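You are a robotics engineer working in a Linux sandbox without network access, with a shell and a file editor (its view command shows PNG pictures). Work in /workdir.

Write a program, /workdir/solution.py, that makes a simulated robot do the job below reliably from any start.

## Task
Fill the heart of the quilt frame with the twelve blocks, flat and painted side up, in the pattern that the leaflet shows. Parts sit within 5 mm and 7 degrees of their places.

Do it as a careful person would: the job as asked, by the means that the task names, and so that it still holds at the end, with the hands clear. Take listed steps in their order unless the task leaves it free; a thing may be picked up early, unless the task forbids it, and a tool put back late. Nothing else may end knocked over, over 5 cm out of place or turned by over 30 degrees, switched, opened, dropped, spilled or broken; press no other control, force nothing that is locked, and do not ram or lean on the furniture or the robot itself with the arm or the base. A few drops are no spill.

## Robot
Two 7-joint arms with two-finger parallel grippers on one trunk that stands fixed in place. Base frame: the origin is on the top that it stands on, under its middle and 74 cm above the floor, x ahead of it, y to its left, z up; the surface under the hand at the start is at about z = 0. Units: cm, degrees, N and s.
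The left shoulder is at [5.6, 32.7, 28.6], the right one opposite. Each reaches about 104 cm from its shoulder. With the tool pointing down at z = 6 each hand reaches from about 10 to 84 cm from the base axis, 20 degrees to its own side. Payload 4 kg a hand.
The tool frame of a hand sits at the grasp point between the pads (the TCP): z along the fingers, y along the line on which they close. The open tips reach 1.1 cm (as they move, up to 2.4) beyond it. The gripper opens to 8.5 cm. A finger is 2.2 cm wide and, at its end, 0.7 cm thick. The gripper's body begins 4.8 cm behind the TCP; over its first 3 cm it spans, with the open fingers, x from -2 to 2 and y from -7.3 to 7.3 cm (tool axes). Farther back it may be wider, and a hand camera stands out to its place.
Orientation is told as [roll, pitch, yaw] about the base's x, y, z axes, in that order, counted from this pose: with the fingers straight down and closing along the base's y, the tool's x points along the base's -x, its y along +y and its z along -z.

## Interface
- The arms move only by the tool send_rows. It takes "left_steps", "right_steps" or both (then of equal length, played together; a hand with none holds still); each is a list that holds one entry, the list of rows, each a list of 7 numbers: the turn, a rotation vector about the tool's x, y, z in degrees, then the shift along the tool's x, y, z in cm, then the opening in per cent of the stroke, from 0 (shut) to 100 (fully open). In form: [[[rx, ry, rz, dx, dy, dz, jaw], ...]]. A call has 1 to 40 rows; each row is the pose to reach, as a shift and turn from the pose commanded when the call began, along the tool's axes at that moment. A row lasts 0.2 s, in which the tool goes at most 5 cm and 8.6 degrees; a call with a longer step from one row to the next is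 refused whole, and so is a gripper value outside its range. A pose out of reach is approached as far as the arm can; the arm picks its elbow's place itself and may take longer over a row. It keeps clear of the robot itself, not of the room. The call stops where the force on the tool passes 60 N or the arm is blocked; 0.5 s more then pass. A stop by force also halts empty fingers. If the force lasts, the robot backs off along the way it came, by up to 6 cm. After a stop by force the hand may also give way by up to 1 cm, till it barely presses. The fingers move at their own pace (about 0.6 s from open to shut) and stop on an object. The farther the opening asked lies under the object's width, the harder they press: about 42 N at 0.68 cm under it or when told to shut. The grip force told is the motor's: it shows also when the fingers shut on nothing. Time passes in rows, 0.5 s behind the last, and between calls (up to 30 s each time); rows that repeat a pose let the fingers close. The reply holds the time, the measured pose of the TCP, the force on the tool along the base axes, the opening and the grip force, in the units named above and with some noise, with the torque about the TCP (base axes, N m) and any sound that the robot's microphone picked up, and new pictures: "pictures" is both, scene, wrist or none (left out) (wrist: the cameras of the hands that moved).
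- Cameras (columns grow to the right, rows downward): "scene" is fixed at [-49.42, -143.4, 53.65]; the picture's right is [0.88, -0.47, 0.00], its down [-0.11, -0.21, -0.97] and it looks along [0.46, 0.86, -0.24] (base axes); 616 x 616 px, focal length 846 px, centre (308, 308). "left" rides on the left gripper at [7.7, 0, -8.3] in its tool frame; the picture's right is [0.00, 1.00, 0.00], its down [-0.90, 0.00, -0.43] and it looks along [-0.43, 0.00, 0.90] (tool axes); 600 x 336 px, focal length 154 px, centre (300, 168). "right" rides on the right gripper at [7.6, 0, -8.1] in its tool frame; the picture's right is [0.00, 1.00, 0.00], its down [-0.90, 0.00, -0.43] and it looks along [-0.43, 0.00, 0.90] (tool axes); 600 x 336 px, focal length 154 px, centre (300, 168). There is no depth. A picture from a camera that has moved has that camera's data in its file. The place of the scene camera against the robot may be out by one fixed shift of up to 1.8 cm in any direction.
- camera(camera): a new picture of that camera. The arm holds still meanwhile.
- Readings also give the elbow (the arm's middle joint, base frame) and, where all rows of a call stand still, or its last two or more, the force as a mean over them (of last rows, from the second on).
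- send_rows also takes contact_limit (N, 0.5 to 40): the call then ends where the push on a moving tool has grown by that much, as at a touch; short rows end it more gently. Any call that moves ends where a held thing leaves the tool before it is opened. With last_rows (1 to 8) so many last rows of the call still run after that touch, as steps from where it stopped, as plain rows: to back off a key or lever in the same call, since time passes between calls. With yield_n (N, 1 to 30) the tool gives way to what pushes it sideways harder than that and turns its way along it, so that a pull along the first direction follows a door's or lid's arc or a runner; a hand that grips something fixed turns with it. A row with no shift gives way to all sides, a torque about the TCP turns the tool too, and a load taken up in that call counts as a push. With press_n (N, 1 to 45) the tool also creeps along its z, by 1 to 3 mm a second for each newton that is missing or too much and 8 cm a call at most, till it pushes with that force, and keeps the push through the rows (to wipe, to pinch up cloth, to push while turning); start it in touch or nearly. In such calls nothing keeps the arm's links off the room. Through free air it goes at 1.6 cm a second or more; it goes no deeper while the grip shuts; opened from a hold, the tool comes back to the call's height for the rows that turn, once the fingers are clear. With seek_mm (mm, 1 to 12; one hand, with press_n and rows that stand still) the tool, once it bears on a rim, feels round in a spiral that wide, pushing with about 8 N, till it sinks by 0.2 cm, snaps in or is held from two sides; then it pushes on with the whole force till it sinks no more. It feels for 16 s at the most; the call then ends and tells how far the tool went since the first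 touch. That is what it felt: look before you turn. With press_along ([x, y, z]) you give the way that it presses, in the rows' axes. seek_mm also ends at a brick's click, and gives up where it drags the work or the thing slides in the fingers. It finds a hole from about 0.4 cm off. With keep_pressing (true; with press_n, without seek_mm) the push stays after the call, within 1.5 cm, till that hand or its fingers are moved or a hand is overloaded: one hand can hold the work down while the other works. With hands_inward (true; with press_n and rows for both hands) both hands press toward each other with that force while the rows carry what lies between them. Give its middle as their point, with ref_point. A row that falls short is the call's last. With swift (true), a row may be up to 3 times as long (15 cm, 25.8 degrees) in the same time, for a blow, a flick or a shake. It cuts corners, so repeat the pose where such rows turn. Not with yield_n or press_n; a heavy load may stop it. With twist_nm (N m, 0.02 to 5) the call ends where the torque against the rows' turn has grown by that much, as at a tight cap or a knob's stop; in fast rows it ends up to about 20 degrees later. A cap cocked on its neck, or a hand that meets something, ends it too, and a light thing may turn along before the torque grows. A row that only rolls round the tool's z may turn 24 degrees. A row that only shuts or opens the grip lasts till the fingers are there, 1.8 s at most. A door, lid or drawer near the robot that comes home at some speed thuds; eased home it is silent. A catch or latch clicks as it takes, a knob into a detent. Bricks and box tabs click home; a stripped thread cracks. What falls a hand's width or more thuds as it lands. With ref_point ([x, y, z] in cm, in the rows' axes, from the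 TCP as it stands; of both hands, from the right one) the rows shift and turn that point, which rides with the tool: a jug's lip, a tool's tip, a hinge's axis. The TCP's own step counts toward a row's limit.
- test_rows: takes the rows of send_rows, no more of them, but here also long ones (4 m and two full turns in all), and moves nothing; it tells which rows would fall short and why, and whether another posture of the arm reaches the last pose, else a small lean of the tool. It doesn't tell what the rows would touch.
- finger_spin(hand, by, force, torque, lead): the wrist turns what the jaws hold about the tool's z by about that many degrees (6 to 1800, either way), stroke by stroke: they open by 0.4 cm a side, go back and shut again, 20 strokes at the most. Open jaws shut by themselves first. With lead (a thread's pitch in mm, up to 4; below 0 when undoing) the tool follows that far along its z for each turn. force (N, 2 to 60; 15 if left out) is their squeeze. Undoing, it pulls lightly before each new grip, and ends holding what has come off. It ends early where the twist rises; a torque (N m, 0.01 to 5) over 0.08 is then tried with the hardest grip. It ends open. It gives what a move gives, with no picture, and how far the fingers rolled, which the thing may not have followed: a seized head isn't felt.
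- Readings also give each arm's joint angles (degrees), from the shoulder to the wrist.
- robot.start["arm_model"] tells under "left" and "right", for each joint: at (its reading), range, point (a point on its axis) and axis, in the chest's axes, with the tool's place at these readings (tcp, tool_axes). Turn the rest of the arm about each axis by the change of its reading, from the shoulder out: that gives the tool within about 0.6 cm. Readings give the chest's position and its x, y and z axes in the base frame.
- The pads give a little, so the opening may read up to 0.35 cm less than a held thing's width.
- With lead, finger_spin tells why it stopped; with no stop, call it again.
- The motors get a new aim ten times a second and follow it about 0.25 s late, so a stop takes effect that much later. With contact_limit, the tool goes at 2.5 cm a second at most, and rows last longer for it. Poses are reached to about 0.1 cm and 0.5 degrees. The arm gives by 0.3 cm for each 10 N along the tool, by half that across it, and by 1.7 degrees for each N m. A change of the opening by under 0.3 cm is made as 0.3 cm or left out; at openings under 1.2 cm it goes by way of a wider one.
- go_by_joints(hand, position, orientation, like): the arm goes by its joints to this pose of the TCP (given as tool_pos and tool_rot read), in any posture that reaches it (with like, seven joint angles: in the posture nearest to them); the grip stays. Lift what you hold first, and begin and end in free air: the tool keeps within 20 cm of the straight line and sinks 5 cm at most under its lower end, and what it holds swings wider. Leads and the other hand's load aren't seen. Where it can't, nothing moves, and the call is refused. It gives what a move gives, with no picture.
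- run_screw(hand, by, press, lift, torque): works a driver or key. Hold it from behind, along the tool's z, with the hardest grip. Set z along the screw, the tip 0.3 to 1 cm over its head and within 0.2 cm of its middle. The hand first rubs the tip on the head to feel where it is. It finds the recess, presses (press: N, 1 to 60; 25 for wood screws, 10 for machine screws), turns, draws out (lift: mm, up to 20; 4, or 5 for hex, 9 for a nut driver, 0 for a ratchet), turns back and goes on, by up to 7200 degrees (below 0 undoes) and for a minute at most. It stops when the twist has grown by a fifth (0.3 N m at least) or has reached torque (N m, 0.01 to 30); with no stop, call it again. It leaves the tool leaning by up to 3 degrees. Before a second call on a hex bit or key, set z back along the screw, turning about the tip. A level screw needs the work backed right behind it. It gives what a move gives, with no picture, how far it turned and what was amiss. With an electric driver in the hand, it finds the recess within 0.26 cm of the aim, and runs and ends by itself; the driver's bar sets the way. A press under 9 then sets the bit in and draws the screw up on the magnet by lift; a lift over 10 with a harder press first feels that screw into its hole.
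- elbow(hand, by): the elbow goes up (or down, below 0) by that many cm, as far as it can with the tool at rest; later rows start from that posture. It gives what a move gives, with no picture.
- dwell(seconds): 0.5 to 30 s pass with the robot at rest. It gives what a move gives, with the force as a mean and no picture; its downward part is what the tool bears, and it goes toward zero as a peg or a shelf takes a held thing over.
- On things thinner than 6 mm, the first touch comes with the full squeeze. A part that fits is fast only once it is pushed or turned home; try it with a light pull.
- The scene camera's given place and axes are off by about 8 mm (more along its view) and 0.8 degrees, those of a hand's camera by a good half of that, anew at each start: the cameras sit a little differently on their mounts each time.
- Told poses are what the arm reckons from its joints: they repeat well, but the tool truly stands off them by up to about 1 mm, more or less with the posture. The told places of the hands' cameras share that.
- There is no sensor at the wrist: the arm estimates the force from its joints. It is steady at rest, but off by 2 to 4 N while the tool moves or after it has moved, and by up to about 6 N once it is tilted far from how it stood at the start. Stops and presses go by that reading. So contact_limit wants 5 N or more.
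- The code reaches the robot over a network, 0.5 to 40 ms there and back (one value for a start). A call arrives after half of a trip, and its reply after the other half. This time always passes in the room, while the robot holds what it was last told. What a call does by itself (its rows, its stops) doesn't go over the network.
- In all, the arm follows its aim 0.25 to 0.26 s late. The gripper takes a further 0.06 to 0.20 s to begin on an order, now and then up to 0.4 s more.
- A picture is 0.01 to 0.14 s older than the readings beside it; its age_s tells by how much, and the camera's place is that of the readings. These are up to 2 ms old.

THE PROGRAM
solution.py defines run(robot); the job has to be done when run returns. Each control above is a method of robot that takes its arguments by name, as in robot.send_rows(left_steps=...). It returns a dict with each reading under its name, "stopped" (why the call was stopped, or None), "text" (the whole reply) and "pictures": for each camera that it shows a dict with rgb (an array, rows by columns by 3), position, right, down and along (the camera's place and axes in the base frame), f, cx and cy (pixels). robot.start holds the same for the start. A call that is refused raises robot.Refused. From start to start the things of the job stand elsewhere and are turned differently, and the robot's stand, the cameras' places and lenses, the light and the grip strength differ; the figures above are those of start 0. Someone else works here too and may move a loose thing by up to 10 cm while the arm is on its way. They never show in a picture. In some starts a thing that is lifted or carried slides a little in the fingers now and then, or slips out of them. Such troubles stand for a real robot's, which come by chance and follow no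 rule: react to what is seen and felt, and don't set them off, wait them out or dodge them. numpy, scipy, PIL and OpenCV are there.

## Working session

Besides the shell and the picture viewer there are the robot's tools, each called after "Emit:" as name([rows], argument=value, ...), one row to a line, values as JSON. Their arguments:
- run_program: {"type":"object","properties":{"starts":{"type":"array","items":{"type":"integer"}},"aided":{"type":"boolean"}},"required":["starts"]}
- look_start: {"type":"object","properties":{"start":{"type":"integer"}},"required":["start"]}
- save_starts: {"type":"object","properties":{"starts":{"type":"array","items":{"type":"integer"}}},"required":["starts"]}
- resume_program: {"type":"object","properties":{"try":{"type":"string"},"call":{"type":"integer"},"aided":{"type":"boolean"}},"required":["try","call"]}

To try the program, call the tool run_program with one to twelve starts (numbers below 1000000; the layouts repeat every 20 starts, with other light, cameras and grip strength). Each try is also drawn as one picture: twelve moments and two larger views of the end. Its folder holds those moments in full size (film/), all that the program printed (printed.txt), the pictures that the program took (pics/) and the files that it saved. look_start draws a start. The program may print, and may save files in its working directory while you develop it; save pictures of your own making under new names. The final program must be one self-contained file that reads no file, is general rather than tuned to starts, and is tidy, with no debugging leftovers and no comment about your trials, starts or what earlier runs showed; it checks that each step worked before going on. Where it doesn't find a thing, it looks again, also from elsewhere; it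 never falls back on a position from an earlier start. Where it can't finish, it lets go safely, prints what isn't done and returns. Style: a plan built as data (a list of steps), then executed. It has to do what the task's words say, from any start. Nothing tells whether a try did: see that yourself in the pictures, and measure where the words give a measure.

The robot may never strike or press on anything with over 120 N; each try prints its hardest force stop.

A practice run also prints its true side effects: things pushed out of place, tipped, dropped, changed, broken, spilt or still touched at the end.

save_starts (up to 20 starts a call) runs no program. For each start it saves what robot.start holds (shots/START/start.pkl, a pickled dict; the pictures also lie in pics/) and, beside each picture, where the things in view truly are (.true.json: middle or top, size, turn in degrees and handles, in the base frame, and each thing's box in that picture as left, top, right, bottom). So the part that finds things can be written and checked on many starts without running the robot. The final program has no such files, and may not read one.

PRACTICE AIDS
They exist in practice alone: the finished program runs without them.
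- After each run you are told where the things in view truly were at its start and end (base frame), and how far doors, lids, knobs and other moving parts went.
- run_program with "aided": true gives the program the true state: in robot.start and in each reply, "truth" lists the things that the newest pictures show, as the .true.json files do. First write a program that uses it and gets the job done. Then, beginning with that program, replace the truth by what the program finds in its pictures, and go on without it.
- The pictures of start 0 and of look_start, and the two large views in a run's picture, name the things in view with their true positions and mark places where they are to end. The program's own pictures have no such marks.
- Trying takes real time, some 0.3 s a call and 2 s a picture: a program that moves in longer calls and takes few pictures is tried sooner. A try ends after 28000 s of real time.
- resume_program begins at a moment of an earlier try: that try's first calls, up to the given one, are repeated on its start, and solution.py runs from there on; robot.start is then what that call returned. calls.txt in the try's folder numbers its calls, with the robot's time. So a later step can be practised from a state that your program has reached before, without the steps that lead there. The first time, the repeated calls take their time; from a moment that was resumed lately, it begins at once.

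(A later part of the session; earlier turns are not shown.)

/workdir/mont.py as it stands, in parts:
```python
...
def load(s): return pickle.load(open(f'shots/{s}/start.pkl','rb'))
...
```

View /workdir/tmp/a.png

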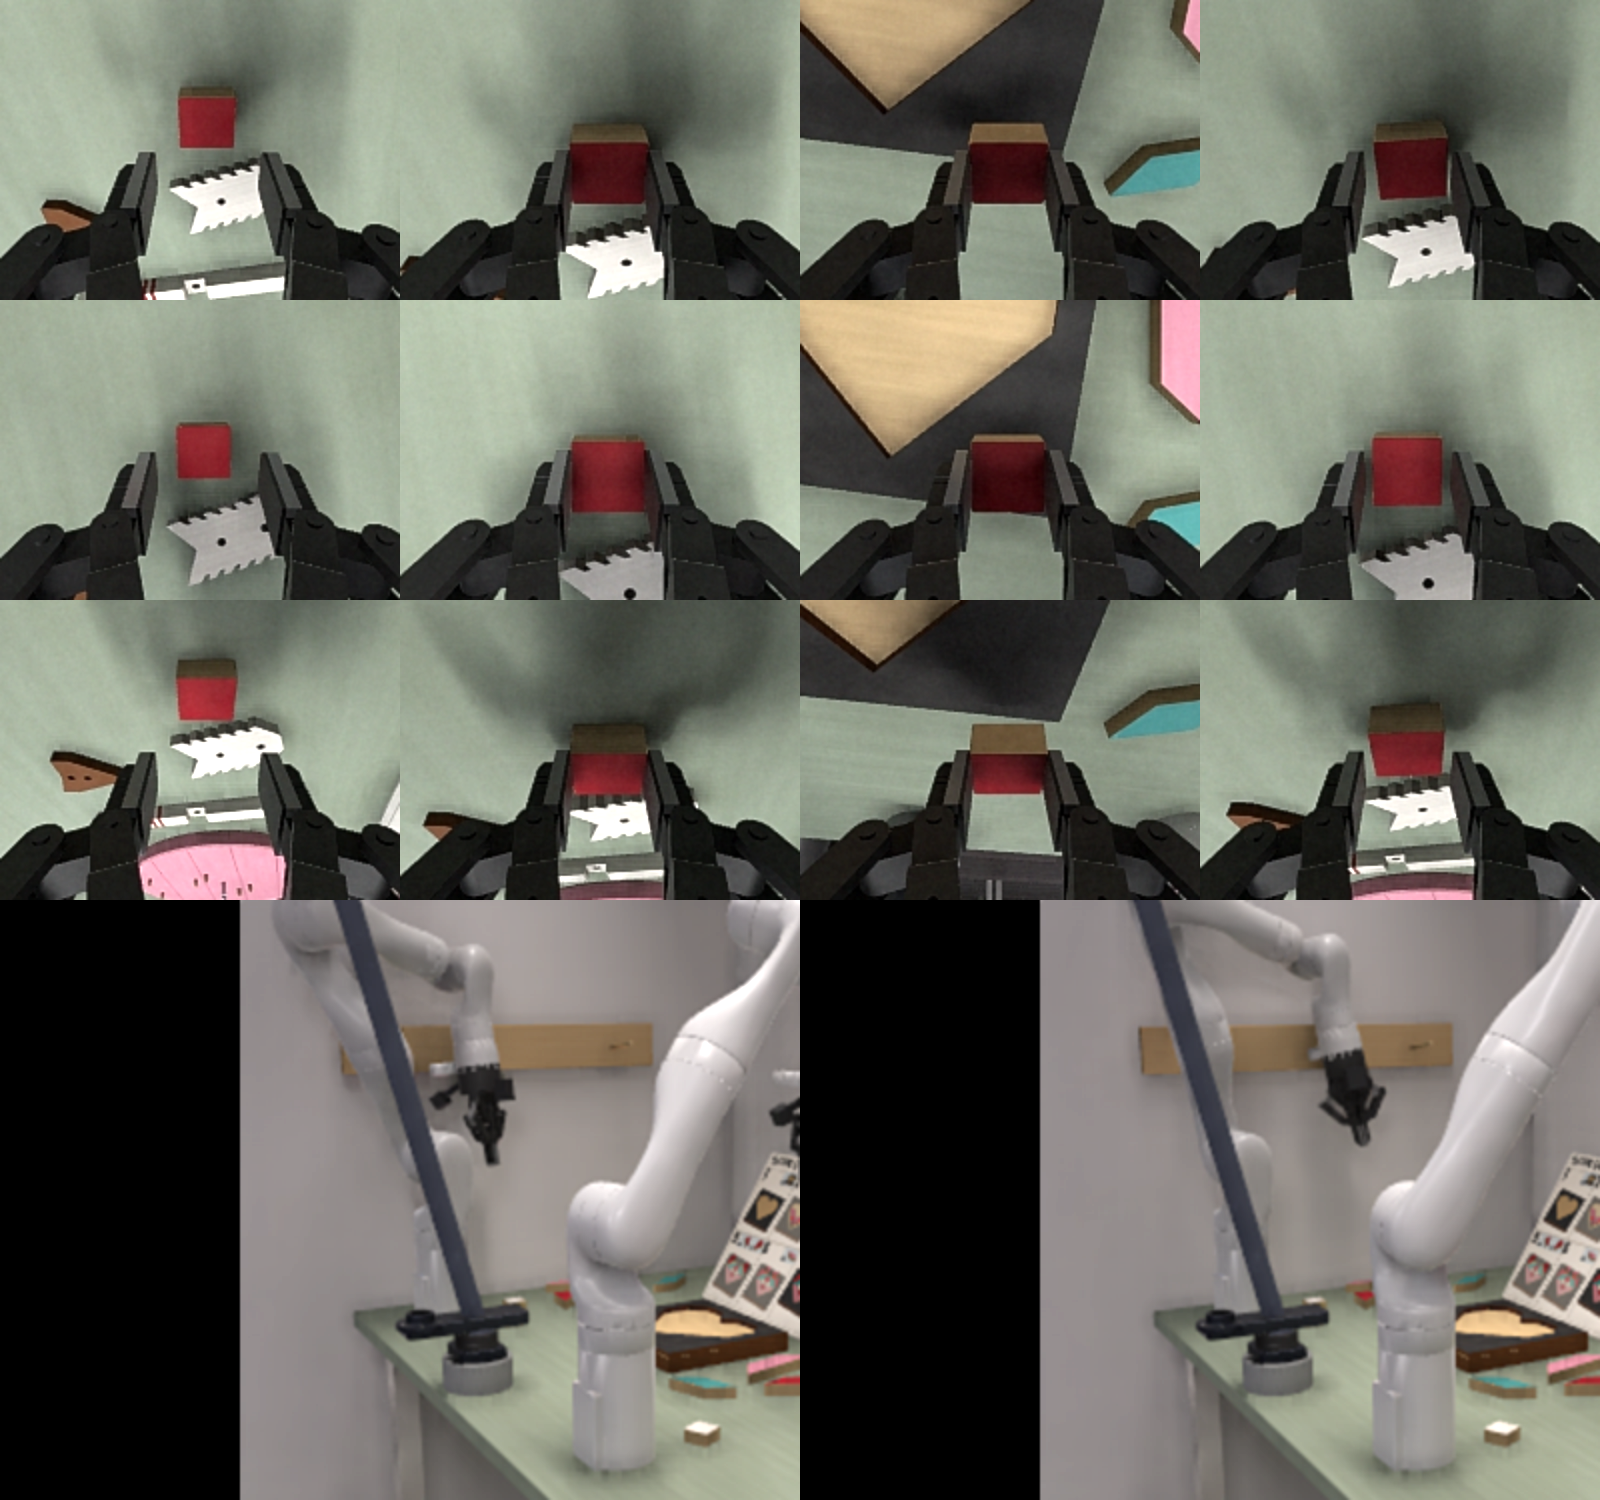

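```bash
cd /workdir && ls . src tmp runs && cat src/kin.py && cat motion0.py && cat tmp/ba.py
```

```text
.:
mont.py
motion0.py
pics
runs
shots
solution.py
src
start0
tmp

runs:
002_start0
003_start0
004_start0
005_start0

src:
kin.py

tmp:
a.png
b.png
ba.pkl
ba.py
blk.py
kin.py
m0.png
m1.png
m2.png
m3.png
r1.py
room.py
room2.py
import numpy as np
from scipy.spatial.transform import Rotation
DOWN = np.diag([-1.0, 1.0, -1.0])
def turn(axis, degrees):
    return Rotation.from_euler(axis, degrees, degrees=True).as_matrix()
def unit(v):
    return v / np.linalg.norm(v, axis=-1, keepdims=True)
class Chain:
    def __init__(self, model, chest):
        self.at = np.array(model["at"], float)
        self.low, self.high = np.array(model["range"], float).T
        self.points = np.array(model["point"]) + chest
        self.axes = unit(np.array(model["axis"], float))
        self.tcp = np.array(model["tcp"]) + chest
        self.tool = Rotation.from_matrix(np.array(model["tool_axes"]).T).as_matrix()
        self.cross = np.array([np.cross(np.eye(3), a) for a in self.axes])
        self.sign = np.sign(self.axes[0, 2])
        self.shoulder = np.array([*self.points[0, :2], self.points[1, 2]])
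        self.upper = np.linalg.norm(self.points[3] - self.points[1])
        self.fore = np.linalg.norm(self.points[5] - self.points[3])
        self.hand = np.linalg.norm(self.tcp - self.points[5])

    def forward(self, q):
        angle = np.radians(np.atleast_2d(q) - self.at)[:, :, None, None]
        steps = np.eye(3) + np.sin(angle) * self.cross + (1 - np.cos(angle)) * (self.cross @ self.cross)
        rot = np.tile(np.eye(3), (len(angle), 1, 1))
        shift = np.zeros((len(angle), 3))
        points, axes = [], []
        for i in range(7):
            points.append(rot @ self.points[i] + shift)
            axes.append(rot @ self.axes[i])
            rot = rot @ steps[:, i]
            shift = points[-1] - rot @ self.points[i]
        return rot @ self.tcp + shift, rot @ self.tool, np.stack(points, 1), np.stack(axes, 1)

    def inverse(self, pos, rot, swivel):
        pos, rot = np.reshape(pos, (-1, 3)), np.reshape(rot, (-1, 3, 3))
        wrist = pos - self.hand * rot[:, :, 2] - self.shoulder
        span = np.linalg.norm(wrist, axis=1)
        cosine = (span ** 2 - self.upper ** 2 - self.fore ** 2) / (2 * self.upper * self.fore)
        bend = np.arccos(np.clip(cosine, -0.95, 0.99))
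        lean = np.arccos(wrist[:, 2] / span) - np.arctan2(self.fore * np.sin(bend), self.upper + self.fore * np.cos(bend))
        bearing = np.arctan2(wrist[:, 1], wrist[:, 0])
        yaw = np.arctan2(-rot[:, 0, 1], rot[:, 1, 1])
        zero = np.zeros(len(pos))
        q = np.degrees(np.stack([self.sign * bearing, lean, zero, bend, zero, np.pi - lean - bend,
                                 self.sign * (np.pi + yaw - bearing)], 1))
        free = [0, 1, 3, 4, 5, 6]
        for i in range(16):
            q[:, 2] = swivel * min(1.0, i / 6)
            tcp, tool, points, axes = self.forward(q)
            miss = np.c_[pos - tcp, 15 * np.cross(tool, rot, axis=1).sum(2)]
            jac = np.concatenate([np.cross(axes, tcp[:, None] - points), 30 * axes], 2)[:, free]
            step = np.linalg.solve(jac @ jac.transpose(0, 2, 1) + 0.05 * np.eye(6), jac @ miss[:, :, None])
            q[:, free] += np.clip(np.degrees(step[:, :, 0]), -25, 25)
        return (q + 180) % 360 - 180, np.linalg.norm(miss, axis=1) < 0.05
import numpy as np, pickle
from scipy.spatial.transform import Rotation as Rot
R0=np.diag([-1.,1,-1])
def rpy(r,p,y): return Rot.from_euler('xyz',[r,p,y],degrees=True).as_matrix()@R0
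class Arm:
    def __init__(s,robot,side):
        s.robot=robot; s.side=side; s.jaw=100.
        s.sync(robot.start)
    def sync(s,r):
        s.p=np.array(r[s.side+'_tool_pos']); s.R=rpy(*r[s.side+'_tool_rot'])
    def rows(s,ways,step=4.5,turn=8):
        rows=[]; p,R=s.p,s.R
        for q,Q,j in ways:
            rv=Rot.from_matrix(R.T@Q).as_rotvec()
            n=max(1,int(np.ceil(max(np.linalg.norm(q-p)/step,np.degrees(np.linalg.norm(rv))/turn))))
            for i in range(1,n+1):
                t=i/n; Rt=R@Rot.from_rotvec(rv*t).as_matrix(); pt=p+(q-p)*t
                rows.append([*np.degrees(Rot.from_matrix(s.R.T@Rt).as_rotvec()),*(s.R.T@(pt-s.p)),j])
            p,R=q,Q
        return [[float(x) for x in r] for r in rows]
    def go(s,p,R=None,jaw=None,step=4.5,hold=0,**kw):
        p=np.array(p,float); R=s.R if R is None else R
        if jaw is not None: s.jaw=jaw
        rows=s.rows([(p,R,s.jaw)],step); rows+=[rows[-1]]*hold
        r=s.robot.send_rows(**{s.side+'_steps':[rows]},**kw)
        s.p,s.R=p,R
        if r['stopped']: s.sync(r)
        print(s.side,np.round(p,2),'->',r[s.side+'_tool_pos'],r[s.side+'_tool_rot'],r[s.side+'_wrist_force'],r[s.side+'_gripper_width'],r[s.side+'_gripper_force'],r[s.side+'_joint angles'],r['stopped'],'t',r['time'])
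        return r
import cv2,numpy as np,pickle
from scipy.spatial.transform import Rotation as Rot
from scipy.optimize import least_squares
from scipy.ndimage import map_coordinates
np.set_printoptions(precision=3,suppress=True,linewidth=170)
log=pickle.load(open('runs/003_start0/log.pkl','rb'))[:12]+pickle.load(open('runs/002_start0/log.pkl','rb'))[8:]
P=[r['pictures']['right'] for r in log]
def cam(p,c,e=np.zeros(6)):
    C=np.stack([p['right'],p['down'],p['along']],1); U,_,V=np.linalg.svd(C); C=U@V
    return p['position']+C@c[:3]+e[:3], Rot.from_rotvec(np.radians(e[3:])).as_matrix()@C@Rot.from_rotvec(np.radians(c[3:6])).as_matrix()
def proj(o,C,X,c):
    d=(X-o)@C; q=d[...,:2]/d[...,2:]; q=q*(1+c[6]+c[7]*(q**2).sum(-1,keepdims=True))
    return q*154.1+[299.5,167.5]
G=np.array([(0,0),(4,4),(4,6),(3,7),(1,7),(0,6),(-1,7),(-3,7),(-4,6),(-4,4)],float)
def offs(V,d):
    t=np.roll(V,-1,0)-V; t/=np.linalg.norm(t,axis=1)[:,None]; n=np.stack([t[:,1],-t[:,0]],1)
    c=(n*V).sum(1)+d
    return np.array([np.linalg.solve([n[i-1],n[i]],[c[i-1],c[i]]) for i in range(len(V))])
def world(V,pose,z):
    a=np.radians(pose[2]); R=np.array([[np.cos(a),-np.sin(a)],[np.sin(a),np.cos(a)]])
    return np.c_[V@R.T+pose[:2],np.full(len(V),z)]
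def model(g):
    H=offs(G*2.4-[0,8.4],g[:10]); O=np.array([(-12,-11),(12,-11),(12,11),(-12,11)],float)
    return H,O,g[10]
def measure(img,a,b,w):
    L=np.linalg.norm(b-a); 
    if L<10: return np.zeros((0,2))
    t=(b-a)/L; n=np.array([t[1],-t[0]]); s=np.arange(4,L-4,3.); k=np.arange(-w-2,w+2.01,.25)
    c=a+s[:,None]*t; c=c[(c[:,0]>8)&(c[:,0]<591)&(c[:,1]>8)&(c[:,1]<327)&~((c[:,1]>182)&(abs(c[:,0]-300)>35))&(c[:,1]<255)]
    if not len(c): return c
    X=c[:,None,None]+k[None,:,None,None]*n+np.array([-1,0,1])[None,None,:,None]*t
    pr=map_coordinates(img,[X[...,1],X[...,0]],order=1,mode='nearest').mean(2)
    g=abs(pr[:,4:]-pr[:,:-4]); kk=k[2:-2]; out=[]
    for i in range(len(c)):
        j=np.argmax(g[i]*(abs(kk)<=w)); 
        if g[i,j]<8: continue
        m=abs(kk-kk[j])<=1.25; ww=np.maximum(g[i]-.3*g[i,j],0)*m
        out.append(c[i]+n*(ww@kk)/ww.sum())
    return np.array(out).reshape(-1,2)
N=len(P)
x=np.r_[np.zeros(8),36.8,2.9,-88,np.zeros(10),2.6,np.zeros(6*N)]; x[2]=-1
def un(x): return x[:8],x[8:11],x[11:22],x[22:].reshape(N,6)
for it,w in enumerate((9,6,3,2,1.5)):
    c,fp,g,E=un(x); H,O,zf=model(g); obs=[]
    for i,p in enumerate(P):
        o,C=cam(p,c,E[i]); img=p['rgb'].astype(float)@[.3,.59,.11]
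        for kind,V in enumerate((H,O)):
            W=world(V,fp,3.5)
            for k in range(len(V)):
                a,b=W[k],W[(k+1)%len(V)]; t=b-a; n=np.array([t[1],-t[0],0]); facing=(o-a)@n
                if kind==1 and facing>0: continue
                low=kind==0 and facing<0
                dz=[0,0,zf-3.5 if low else 0]
                if min(((np.array([a,b])-o)@C)[:,2])<3: continue
                q=measure(img,proj(o,C,a+dz,c),proj(o,C,b+dz,c),w)
                if len(q)>2: obs.append((i,kind,k,low,q))
    def res(x,split=False):
        c,fp,g,E=un(x); H,O,zf=model(g); W=[world(H,fp,3.5),world(O,fp,3.5)]; cams=[cam(p,c,E[i]) for i,p in enumerate(P)]; out=[]
        for i,kind,k,low,q in obs:
            o,C=cams[i]; ab=W[kind][[k,(k+1)%len(W[kind])]]+[0,0,zf-3.5 if low else 0]
            d=(ab-o)@C; l=np.cross(d[0],d[1]); l/=np.linalg.norm(l[:2])
            u=(q-[299.5,167.5])/154.1/(1+c[6]); u=u*(1-c[7]*(u**2).sum(1,keepdims=True))
            out.append((u@l[:2]+l[2])*154.1)
        if split: return out
        s=1 if it>1 else 100
        return np.concatenate(out+[(E/[.05,.05,.05,.1,.1,.1]).ravel()*.5,g[:10]*s*.1,[(g[10]-2.6)*s],c[6:]*s*s])
    r=least_squares(res,x,loss='soft_l1',f_scale=.3,max_nfev=12); x=r.x
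    c,fp,g,E=un(x); print(w,c,fp,g,'rms',np.median(abs(np.concatenate(res(x,True))))*1.48)
print(E); print(model(g)[0])
pickle.dump(x,open('tmp/ba.pkl','wb'))
```

View /workdir/start0/pics/000_scene.png

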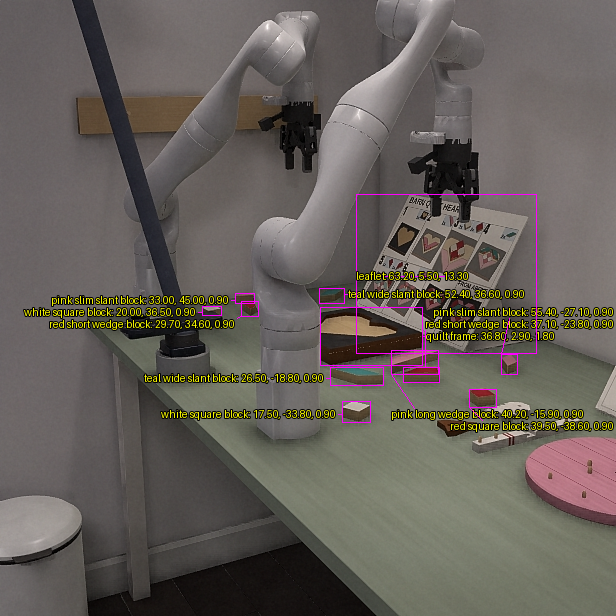

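```bash
cd /workdir && ls shots/0 shots/0/pics && cat shots/0/pics/*scene.true.json | head -60 && cat tmp/room2.py && python3 -c "
import pickle
s=pickle.load(open('shots/0/start.pkl','rb'))
print(s['arm_model']); print(s['text'])"
```

```text
shots/0:
pics
start.pkl

shots/0/pics:
000_left.json
000_left.png
000_left.true.json
000_right.json
000_right.png
000_right.true.json
000_scene.json
000_scene.png
000_scene.true.json
{"time_s": 0.0, "things": [{"name": "quilt frame", "centre": [36.8, 2.9, 1.8], "size": [24.0, 22.0, 3.5], "yaw": -88.0, "tilt": 0, "foot_top_z": [0.0, 3.5], "box": [320, 307, 422, 365]}, {"name": "pink long wedge block", "centre": [40.2, -15.9, 0.9], "size": [13.1, 3.3, 1.8], "yaw": 13.0, "tilt": 0, "foot_top_z": [0.0, 1.8], "box": [391, 350, 438, 374]}, {"name": "pink long wedge block", "centre": [34.0, 22.7, 0.9], "size": [13.1, 3.3, 1.8], "yaw": 159.0, "tilt": 0, "foot_top_z": [0.0, 1.8]}, {"name": "teal wide slant block", "centre": [52.4, 36.6, 0.9], "size": [9.7, 3.3, 1.8], "yaw": 41.0, "tilt": 0, "foot_top_z": [0.0, 1.8], "box": [319, 288, 344, 303]}, {"name": "teal wide slant block", "centre": [26.5, -18.8, 0.9], "size": [9.7, 3.3, 1.8], "yaw": -70.0, "tilt": 0, "foot_top_z": [0.0, 1.8], "box": [330, 367, 383, 385]}, {"name": "red short wedge block", "centre": [37.1, -23.8, 0.9], "size": [6.5, 3.3, 1.8], "yaw": -27.0, "tilt": 0, "foot_top_z": [0.0, 1.8], "box": [403, 367, 439, 382]}, {"name": "red short wedge block", "centre": [29.7, 34.6, 0.9], "size": [6.5, 3.3, 1.8], "yaw": -95.0, "tilt": 0, "foot_top_z": [0.0, 1.8], "box": [241, 301, 258, 316]}, {"name": "pink slim slant block", "centre": [55.4, -27.1, 0.9], "size": [6.7, 2.3, 1.8], "yaw": -117.0, "tilt": 0, "foot_top_z": [0.0, 1.8], "box": [501, 354, 517, 374]}, {"name": "pink slim slant block",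 "centre": [33.0, 45.0, 0.9], "size": [6.7, 2.3, 1.8], "yaw": 167.0, "tilt": 0, "foot_top_z": [0.0, 1.8], "box": [235, 293, 254, 303]}, {"name": "red square block", "centre": [15.7, 27.3, 0.9], "size": [3.3, 3.3, 1.8], "yaw": 93.0, "tilt": 0, "foot_top_z": [0.0, 1.8]}, {"name": "white square block", "centre": [17.5, -33.8, 0.9], "size": [3.3, 3.3, 1.8], "yaw": -64.0, "tilt": 0, "foot_top_z": [0.0, 1.8], "box": [342, 401, 370, 422]}, {"name": "white square block", "centre": [20.0, 36.5, 0.9], "size": [3.3, 3.3, 1.8], "yaw": -176.0, "tilt": 0, "foot_top_z": [0.0, 1.8], "box": [202, 306, 221, 315]}, {"name": "red square block", "centre": [39.5, -38.6, 0.9], "size": [3.3, 3.3, 1.8], "yaw": 79.0, "tilt": 0, "foot_top_z": [0.0, 1.8], "box": [469, 389, 496, 407]}, {"name": "leaflet", "centre": [63.2, 5.5, 13.3], "size": [42.0, 19.3, 26.5], "yaw": -90.0, "tilt": 0, "foot_top_z": [0.0, 26.5], "box": [356, 194, 536, 353]}]}import cv2,numpy as np,pickle,json
def proj(p,X):
    d=X-p['position']; z=d@p['along']; z=np.where(z>1,z,1e-6)
    return np.stack([p['cx']+p['f']*(d@p['right'])/z,p['cy']+p['f']*(d@p['down'])/z],-1)-.5
tiles=[];sc=[]
for s in range(20):
    d=pickle.load(open(f'shots/{s}/start.pkl','rb'))['pictures']
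    x,y=np.meshgrid(np.arange(85,-15,-.4),np.arange(100,-60,-.4),indexing='ij'); X=np.stack([x,y,0*x],-1)
    ims=[]
    for c in ('left','right'):
        m=proj(d[c],X).astype(np.float32); ims.append(cv2.remap(d[c]['rgb'],m[...,0],m[...,1],cv2.INTER_LINEAR))
    def green(im):
        f=im.astype(float)+1; return (f[...,1]>1.03*f[...,0])&(f[...,1]>1.05*f[...,2])&(f[...,1]>45)
    g=green(ims[0]); col=g[(x[:,0]<60)&(x[:,0]>15)].mean(0); yw=y[0][np.argmax(col>.2)]
    G=g|green(ims[1]); row=G[:,(y[0]<yw-2)&(y[0]>yw-15)].mean(1); xw=x[:,0][np.argmax(row>.2)]
    th=[t for c in ('left','right','scene') for t in json.load(open(f'shots/{s}/pics/000_{c}.true.json'))['things']]
    print(s,round(xw,1),round(yw,1),'max block y',max(t['centre'][1] for t in th if 'block' in t['name']),[t['centre'] for t in th if t['name']=='leaflet'][:1])
    im=np.where((y>d['left']['position'][1]-18)[...,None],ims[0],ims[1]).copy(); cv2.putText(im,str(s),(5,25),0,.8,(255,255,0),2); tiles.append(im)
    im=d['scene']['rgb'].copy()
    for a,b in (([-71.3,.5,45.5],[-71.3,-8.3,47]),([-28.1,.5,45.5],[-28.1,-8.3,47]),([-80.6,.5,42],[-18.7,.5,42])):
        q=proj(d['scene'],np.array([a,b])+[xw,yw,0]); cv2.line(im,tuple(q[0].astype(int)),tuple(q[1].astype(int)),(0,255,255),1)
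    sc.append(im[:300,:400])
cv2.imwrite('tmp/a.png',np.vstack([np.hstack(tiles[i:i+4]) for i in range(0,20,4)])[:,:,::-1])
sc=[sc[i] for i in (1,2,3,4,5,7,9,10,13,14,17,19)]
cv2.imwrite('tmp/b.png',np.vstack([np.hstack(sc[i:i+4]) for i in range(0,12,4)])[:,:,::-1])
{'left': {'at': [-129.49, -44.49, -69.51, 91.44, -42.41, 103.05, -124.49], 'range': [[-175.0, 175.0], [-126.0, 126.0], [-175.0, 175.0], [2.0, 145.0], [-175.0, 175.0], [-117.0, 117.0], [-175.0, 175.0]], 'point': [[6.0, 33.0, -12.83], [5.59, 32.66, 0.0], [14.47, 20.87, 15.01], [24.29, 9.31, 29.6], [36.25, 25.83, 33.92], [42.12, 34.32, 36.33], [42.16, 34.33, 19.58]], 'axis': [[0.0, 0.0, -1.0], [-0.7718, -0.6359, 0.0], [0.4456, -0.5408, 0.7134], [-0.6951, 0.2931, 0.6564], [0.5527, 0.8018, 0.2273], [-0.8233, 0.5677, -0.0005], [0.0014, 0.0011, -1.0]], 'slides': [False, False, False, False, False, False, False], 'tcp': [42.18, 34.34, 5.38], 'tool_axes': [[-1.0, 0.0017, -0.0014], [0.0017, 1.0, 0.0011], [0.0014, 0.0011, -1.0]]}, 'right': {'at': [9.4, 35.45, -32.37, 68.25, 18.4, 81.1, 140.42], 'range': [[-175.0, 175.0], [-126.0, 126.0], [-175.0, 175.0], [2.0, 145.0], [-175.0, 175.0], [-117.0, 117.0], [-175.0, 175.0]], 'point': [[6.0, -33.0, -12.83], [6.09, -33.53, 0.0], [18.23, -32.17, 17.14], [29.9, -29.69, 34.48], [45.41, -16.07, 31.48], [53.46, -9.38, 29.86], [53.49, -9.37, 13.12]], 'axis': [[0.0, 0.0, 1.0], [-0.1634, 0.9866, 0.0], [-0.5722, -0.0947, -0.8147], [-0.5682, 0.7621, 0.3105], [-0.7613, -0.6301, 0.1532], [-0.6378, 0.7702, -0.0015], [-0.0022, 0.0002, 1.0]], 'slides': [False, False, False, False, False, False, False], 'tcp': [53.52, -9.37, -1.09], 'tool_axes': [[-1.0, -0.0008, -0.0022], [-0.0008, 1.0, -0.0002], [0.0022, -0.0002, -1.0]]}}
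time: 0.0
left_tool_pos: [42.18, 34.34, 33.96]
left_tool_rot: [0.1, -0.1, -0.1]
left_wrist_force: [0.0, 0.0, 0.0]
left_moment: [0.0, 0.0, 0.0]
left_gripper_width: 8.52
left_gripper_force: 0.0
left_joint angles: [-129.5, -44.5, -69.5, 91.4, -42.4, 103.0, -124.5]
left_elbow: [24.3, 9.29, 58.2]
right_tool_pos: [53.51, -9.37, 27.48]
right_tool_rot: [0.0, -0.1, 0.0]
right_wrist_force: [0.0, 0.0, 0.0]
right_moment: [0.0, 0.0, 0.0]
right_gripper_width: 8.52
right_gripper_force: 0.1
right_joint angles: [9.4, 35.4, -32.4, 68.3, 18.4, 81.1, 140.4]
right_elbow: [29.9, -29.71, 63.1]
chest position: [-0.0, 0.0, 28.57]
chest axes: [[1.0, 0.0, 0.0], [0.0, 1.0, 0.0], [0.0, 0.0, 1.0]]
```

```bash
cd /workdir && cat tmp/blk.py; cat solution.py; ls runs/005_start0 runs/005_start0/film; cat runs/005_start0/calls.txt | head -20
```

```text
exec(open('tmp/ba.py').read().split("N=len(P)")[0])
x=pickle.load(open('tmp/ba.pkl','rb')); c=x[:8]; E=x[22:].reshape(-1,6)
bl=[(40.2,-15.9,13),(34,22.7,159),(52.4,36.6,41),(26.5,-18.8,-70),(37.1,-23.8,-27),(29.7,34.6,-95),(55.4,-27.1,-117),(33,45,167),(15.7,27.3,93),(17.5,-33.8,-64)]
out=[]
for bx,by,a in bl:
    u,v=np.meshgrid((np.arange(420)-209.5)/28,-(np.arange(150)-74.5)/28)
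    X=world(np.c_[u.ravel(),v.ravel()],np.array([bx,by,a]),1.8); sc=[]
    for i,p in enumerate(P):
        o,C=cam(p,c,E[i]); q=proj(o,C,np.array([bx,by,1.8]),c); d=(np.array([bx,by,1.8])-o)@C
        ok=d[2]>0 and 20<q[0]<580 and 15<q[1]<175
        sc.append(d[2]**3/(o[2]-1.8) if ok else 1e9)
    row=[]
    for i in np.argsort(sc)[:2]:
        o,C=cam(P[i],c,E[i]); m=proj(o,C,X,c).reshape(150,420,2).astype(np.float32)
        im=cv2.remap(P[i]['rgb'],m[...,0],m[...,1],cv2.INTER_CUBIC)[:,:,::-1].copy()
        cv2.drawMarker(im,(210,75),(0,255,255),0,8); row.append(im)
    out.append(np.hstack(row))
cv2.imwrite('tmp/a.png',cv2.convertScaleAbs(np.hstack([np.vstack(out[::2]),np.vstack(out[1::2])]),alpha=1.3))
import numpy as np
from scipy.spatial.transform import Rotation
DOWN = np.diag([-1.0, 1.0, -1.0])
def turn(axis, degrees):
    return Rotation.from_euler(axis, degrees, degrees=True).as_matrix()
def unit(v):
    return v / np.linalg.norm(v, axis=-1, keepdims=True)
class Chain:
    def __init__(self, model, chest):
        self.at = np.array(model["at"], float)
        self.low, self.high = np.array(model["range"], float).T
        self.points = np.array(model["point"]) + chest
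        self.axes = unit(np.array(model["axis"], float))
        self.tcp = np.array(model["tcp"]) + chest
        self.tool = Rotation.from_matrix(np.array(model["tool_axes"]).T).as_matrix()
        self.cross = np.array([np.cross(np.eye(3), a) for a in self.axes])
        self.sign = np.sign(self.axes[0, 2])
        self.shoulder = np.array([*self.points[0, :2], self.points[1, 2]])
        self.upper = np.linalg.norm(self.points[3] - self.points[1])
        self.fore = np.linalg.norm(self.points[5] - self.points[3])
        self.hand = np.linalg.norm(self.tcp - self.points[5])

    def forward(self, q):
        angle = np.radians(np.atleast_2d(q) - self.at)[:, :, None, None]
        steps = np.eye(3) + np.sin(angle) * self.cross + (1 - np.cos(angle)) * (self.cross @ self.cross)
        rot = np.tile(np.eye(3), (len(angle), 1, 1))
        shift = np.zeros((len(angle), 3))
        points, axes = [], []
        for i in range(7):
            points.append(rot @ self.points[i] + shift)
            axes.append(rot @ self.axes[i])
            rot = rot @ steps[:, i]
            shift = points[-1] - rot @ self.points[i]
        return rot @ self.tcp + shift, rot @ self.tool, np.stack(points, 1), np.stack(axes, 1)

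    def inverse(self, pos, rot, swivel):
        pos, rot = np.reshape(pos, (-1, 3)), np.reshape(rot, (-1, 3, 3))
        wrist = pos - self.hand * rot[:, :, 2] - self.shoulder
        span = np.linalg.norm(wrist, axis=1)
        cosine = (span ** 2 - self.upper ** 2 - self.fore ** 2) / (2 * self.upper * self.fore)
        bend = np.arccos(np.clip(cosine, -0.95, 0.99))
        lean = np.arccos(wrist[:, 2] / span) - np.arctan2(self.fore * np.sin(bend), self.upper + self.fore * np.cos(bend))
        bearing = np.arctan2(wrist[:, 1], wrist[:, 0])
        yaw = np.arctan2(-rot[:, 0, 1], rot[:, 1, 1])
        zero = np.zeros(len(pos))
        q = np.degrees(np.stack([self.sign * bearing, lean, zero, bend, zero, np.pi - lean - bend,
                                 self.sign * (np.pi + yaw - bearing)], 1))
        free = [0, 1, 3, 4, 5, 6]
        for i in range(16):
            q[:, 2] = swivel * min(1.0, i / 6)
            tcp, tool, points, axes = self.forward(q)
            miss = np.c_[pos - tcp, 15 * np.cross(tool, rot, axis=1).sum(2)]
            jac = np.concatenate([np.cross(axes, tcp[:, None] - points), 30 * axes], 2)[:, free]
            step = np.linalg.solve(jac @ jac.transpose(0, 2, 1) + 0.05 * np.eye(6), jac @ miss[:, :, None])
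            q[:, free] += np.clip(np.degrees(step[:, :, 0]), -25, 25)
        return (q + 180) % 360 - 180, np.linalg.norm(miss, axis=1) < 0.05
import numpy as np, pickle
from scipy.spatial.transform import Rotation as Rot
R0=np.diag([-1.,1,-1])
def rpy(r,p,y): return Rot.from_euler('xyz',[r,p,y],degrees=True).as_matrix()@R0
class Arm:
    def __init__(s,robot,side):
        s.robot=robot; s.side=side; s.jaw=100.
        s.sync(robot.start)
    def sync(s,r):
        s.p=np.array(r[s.side+'_tool_pos']); s.R=rpy(*r[s.side+'_tool_rot'])
    def rows(s,ways,step=4.5,turn=8):
        rows=[]; p,R=s.p,s.R
        for q,Q,j in ways:
            rv=Rot.from_matrix(R.T@Q).as_rotvec()
            n=max(1,int(np.ceil(max(np.linalg.norm(q-p)/step,np.degrees(np.linalg.norm(rv))/turn))))
            for i in range(1,n+1):
                t=i/n; Rt=R@Rot.from_rotvec(rv*t).as_matrix(); pt=p+(q-p)*t
                rows.append([*np.degrees(Rot.from_matrix(s.R.T@Rt).as_rotvec()),*(s.R.T@(pt-s.p)),j])
            p,R=q,Q
        return [[float(x) for x in r] for r in rows]
    def go(s,p,R=None,jaw=None,step=4.5,hold=0,**kw):
        p=np.array(p,float); R=s.R if R is None else R
        if jaw is not None: s.jaw=jaw
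        rows=s.rows([(p,R,s.jaw)],step); rows+=[rows[-1]]*hold
        r=s.robot.send_rows(**{s.side+'_steps':[rows]},**kw)
        s.p,s.R=p,R
        if r['stopped']: s.sync(r)
        print(s.side,np.round(p,2),'->',r[s.side+'_tool_pos'],r[s.side+'_tool_rot'],r[s.side+'_wrist_force'],r[s.side+'_gripper_width'],r[s.side+'_gripper_force'],r[s.side+'_joint angles'],r['stopped'],'t',r['time'])
        return r
def run(robot):
    log=[]
    st=robot.start
    K={s:Chain(st['arm_model'][s],np.array(st['chest position'])) for s in ('left','right')}
    A=Arm(robot,'right'); B=Arm(robot,'left'); T=[0]
    def gq(a,q,p=None,R=None):
        if p is None: p,R,_,_=K[a.side].forward(q); p,R=p[0],R[0]
        q0=np.array(robot.dwell(seconds=.5)[a.side+'_joint angles']); t0=robot.dwell(seconds=.5)['time']
        try: r=robot.go_by_joints(hand=a.side,position=[float(v) for v in p],orientation=[float(v) for v in Rot.from_matrix(R@R0).as_euler('xyz',degrees=True)],like=[float(v) for v in q])
        except robot.Refused as e: print('refused',e); return
        a.p,a.R=np.array(p,float),R
        print('GJ',a.side,'dq',np.round(q-q0),'dt %.1f'%(r['time']-t0),'err',np.round(r[a.side+'_joint angles']-q,1),np.round(r[a.side+'_tool_pos']-a.p,2),r[a.side+'_tool_rot'],r['stopped'],r['text'].split('\n')[-1][:100])
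    def gp(a,p,R,sw=0):
        q,ok=K[a.side].inverse(np.array(p,float),R,sw); assert ok[0]; gq(a,q[0],p,R)
    B.go([35,25,36])
    gp(B,[35,25,36],rpy(0,0,-60))
    gp(B,[25,15,20],rpy(0,0,-90))
    B.go([22,40,8],rpy(0,0,-90),jaw=0)
    gp(B,[30,40,8],rpy(0,0,-90),0)
    gp(B,[35,30,10],rpy(0,0,-120),-30)
    gq(B,np.array([0,-15,0,70,0,70,0.]))
    gp(A,[39.5,-38.6,10],rpy(0,0,79-180))
    for i,(pitch,d) in enumerate(((0,.6),(0,.4),(20,.6),(-20,.6))):
        R=rpy(0,pitch,79-180); s,c=np.sin(np.radians(pitch)),np.cos(np.radians(pitch))
        tip=np.array([39.5,-38.6,1.8-d+1.1*abs(s)]); p=tip-2.35*R[:,2]
        log.append(A.go(p+[0,0,5],R,jaw=54,hold=2,pictures='wrist'))
        A.go(p,step=1,contact_limit=8)
        log.append(A.go(p,jaw=27,hold=4,pictures='wrist'))
        log.append(A.go(p+[0,0,5],step=2,hold=1,pictures='wrist'))
        gp(A,[30,-5,12],rpy(0,pitch,-170))
        log.append(robot.camera(camera='right'))
        gp(A,p+[0,0,5],R)
        log.append(A.go(p+[0,0,d+.1],step=1,hold=2,pictures='wrist'))
        log.append(A.go(p+[0,0,d+.1],jaw=46,hold=4,pictures='wrist'))
    A.go(p+[0,0,10])
    gp(A,[36,3,12],rpy(0,0,-90))
    A.go([36,3,5.4],jaw=0,hold=3)
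    r=A.go([36,12,5.4],step=.25,contact_limit=12); r=robot.dwell(seconds=1); print(r['right_wrist_force'])
    A.go(A.p+[0,-1,8])
    pickle.dump(log,open('log.pkl','wb'))
runs/005_start0:
calls.txt
film
film.png
log.pkl
pics
printed.txt
solution.py

runs/005_start0/film:
00_0s.png
01_15s.png
02_28s.png
03_39s.png
04_59s.png
05_71s.png
06_87s.png
07_98s.png
08_125s.png
09_144s.png
10_161s.png
11_171s.png
1 1.1 s send_rows
2 2.1 s dwell
3 3.1 s dwell
4 8.5 s go_by_joints
5 9.5 s dwell
6 10.5 s dwell
7 12.7 s go_by_joints
8 14.7 s send_rows
9 15.7 s dwell
10 16.7 s dwell
11 19.6 s go_by_joints
12 20.6 s dwell
13 21.6 s dwell
14 23.6 s go_by_joints
15 24.6 s dwell
16 25.6 s dwell
17 28.3 s go_by_joints
18 29.3 s dwell
19 30.3 s dwell
20 33.6 s go_by_joints
```

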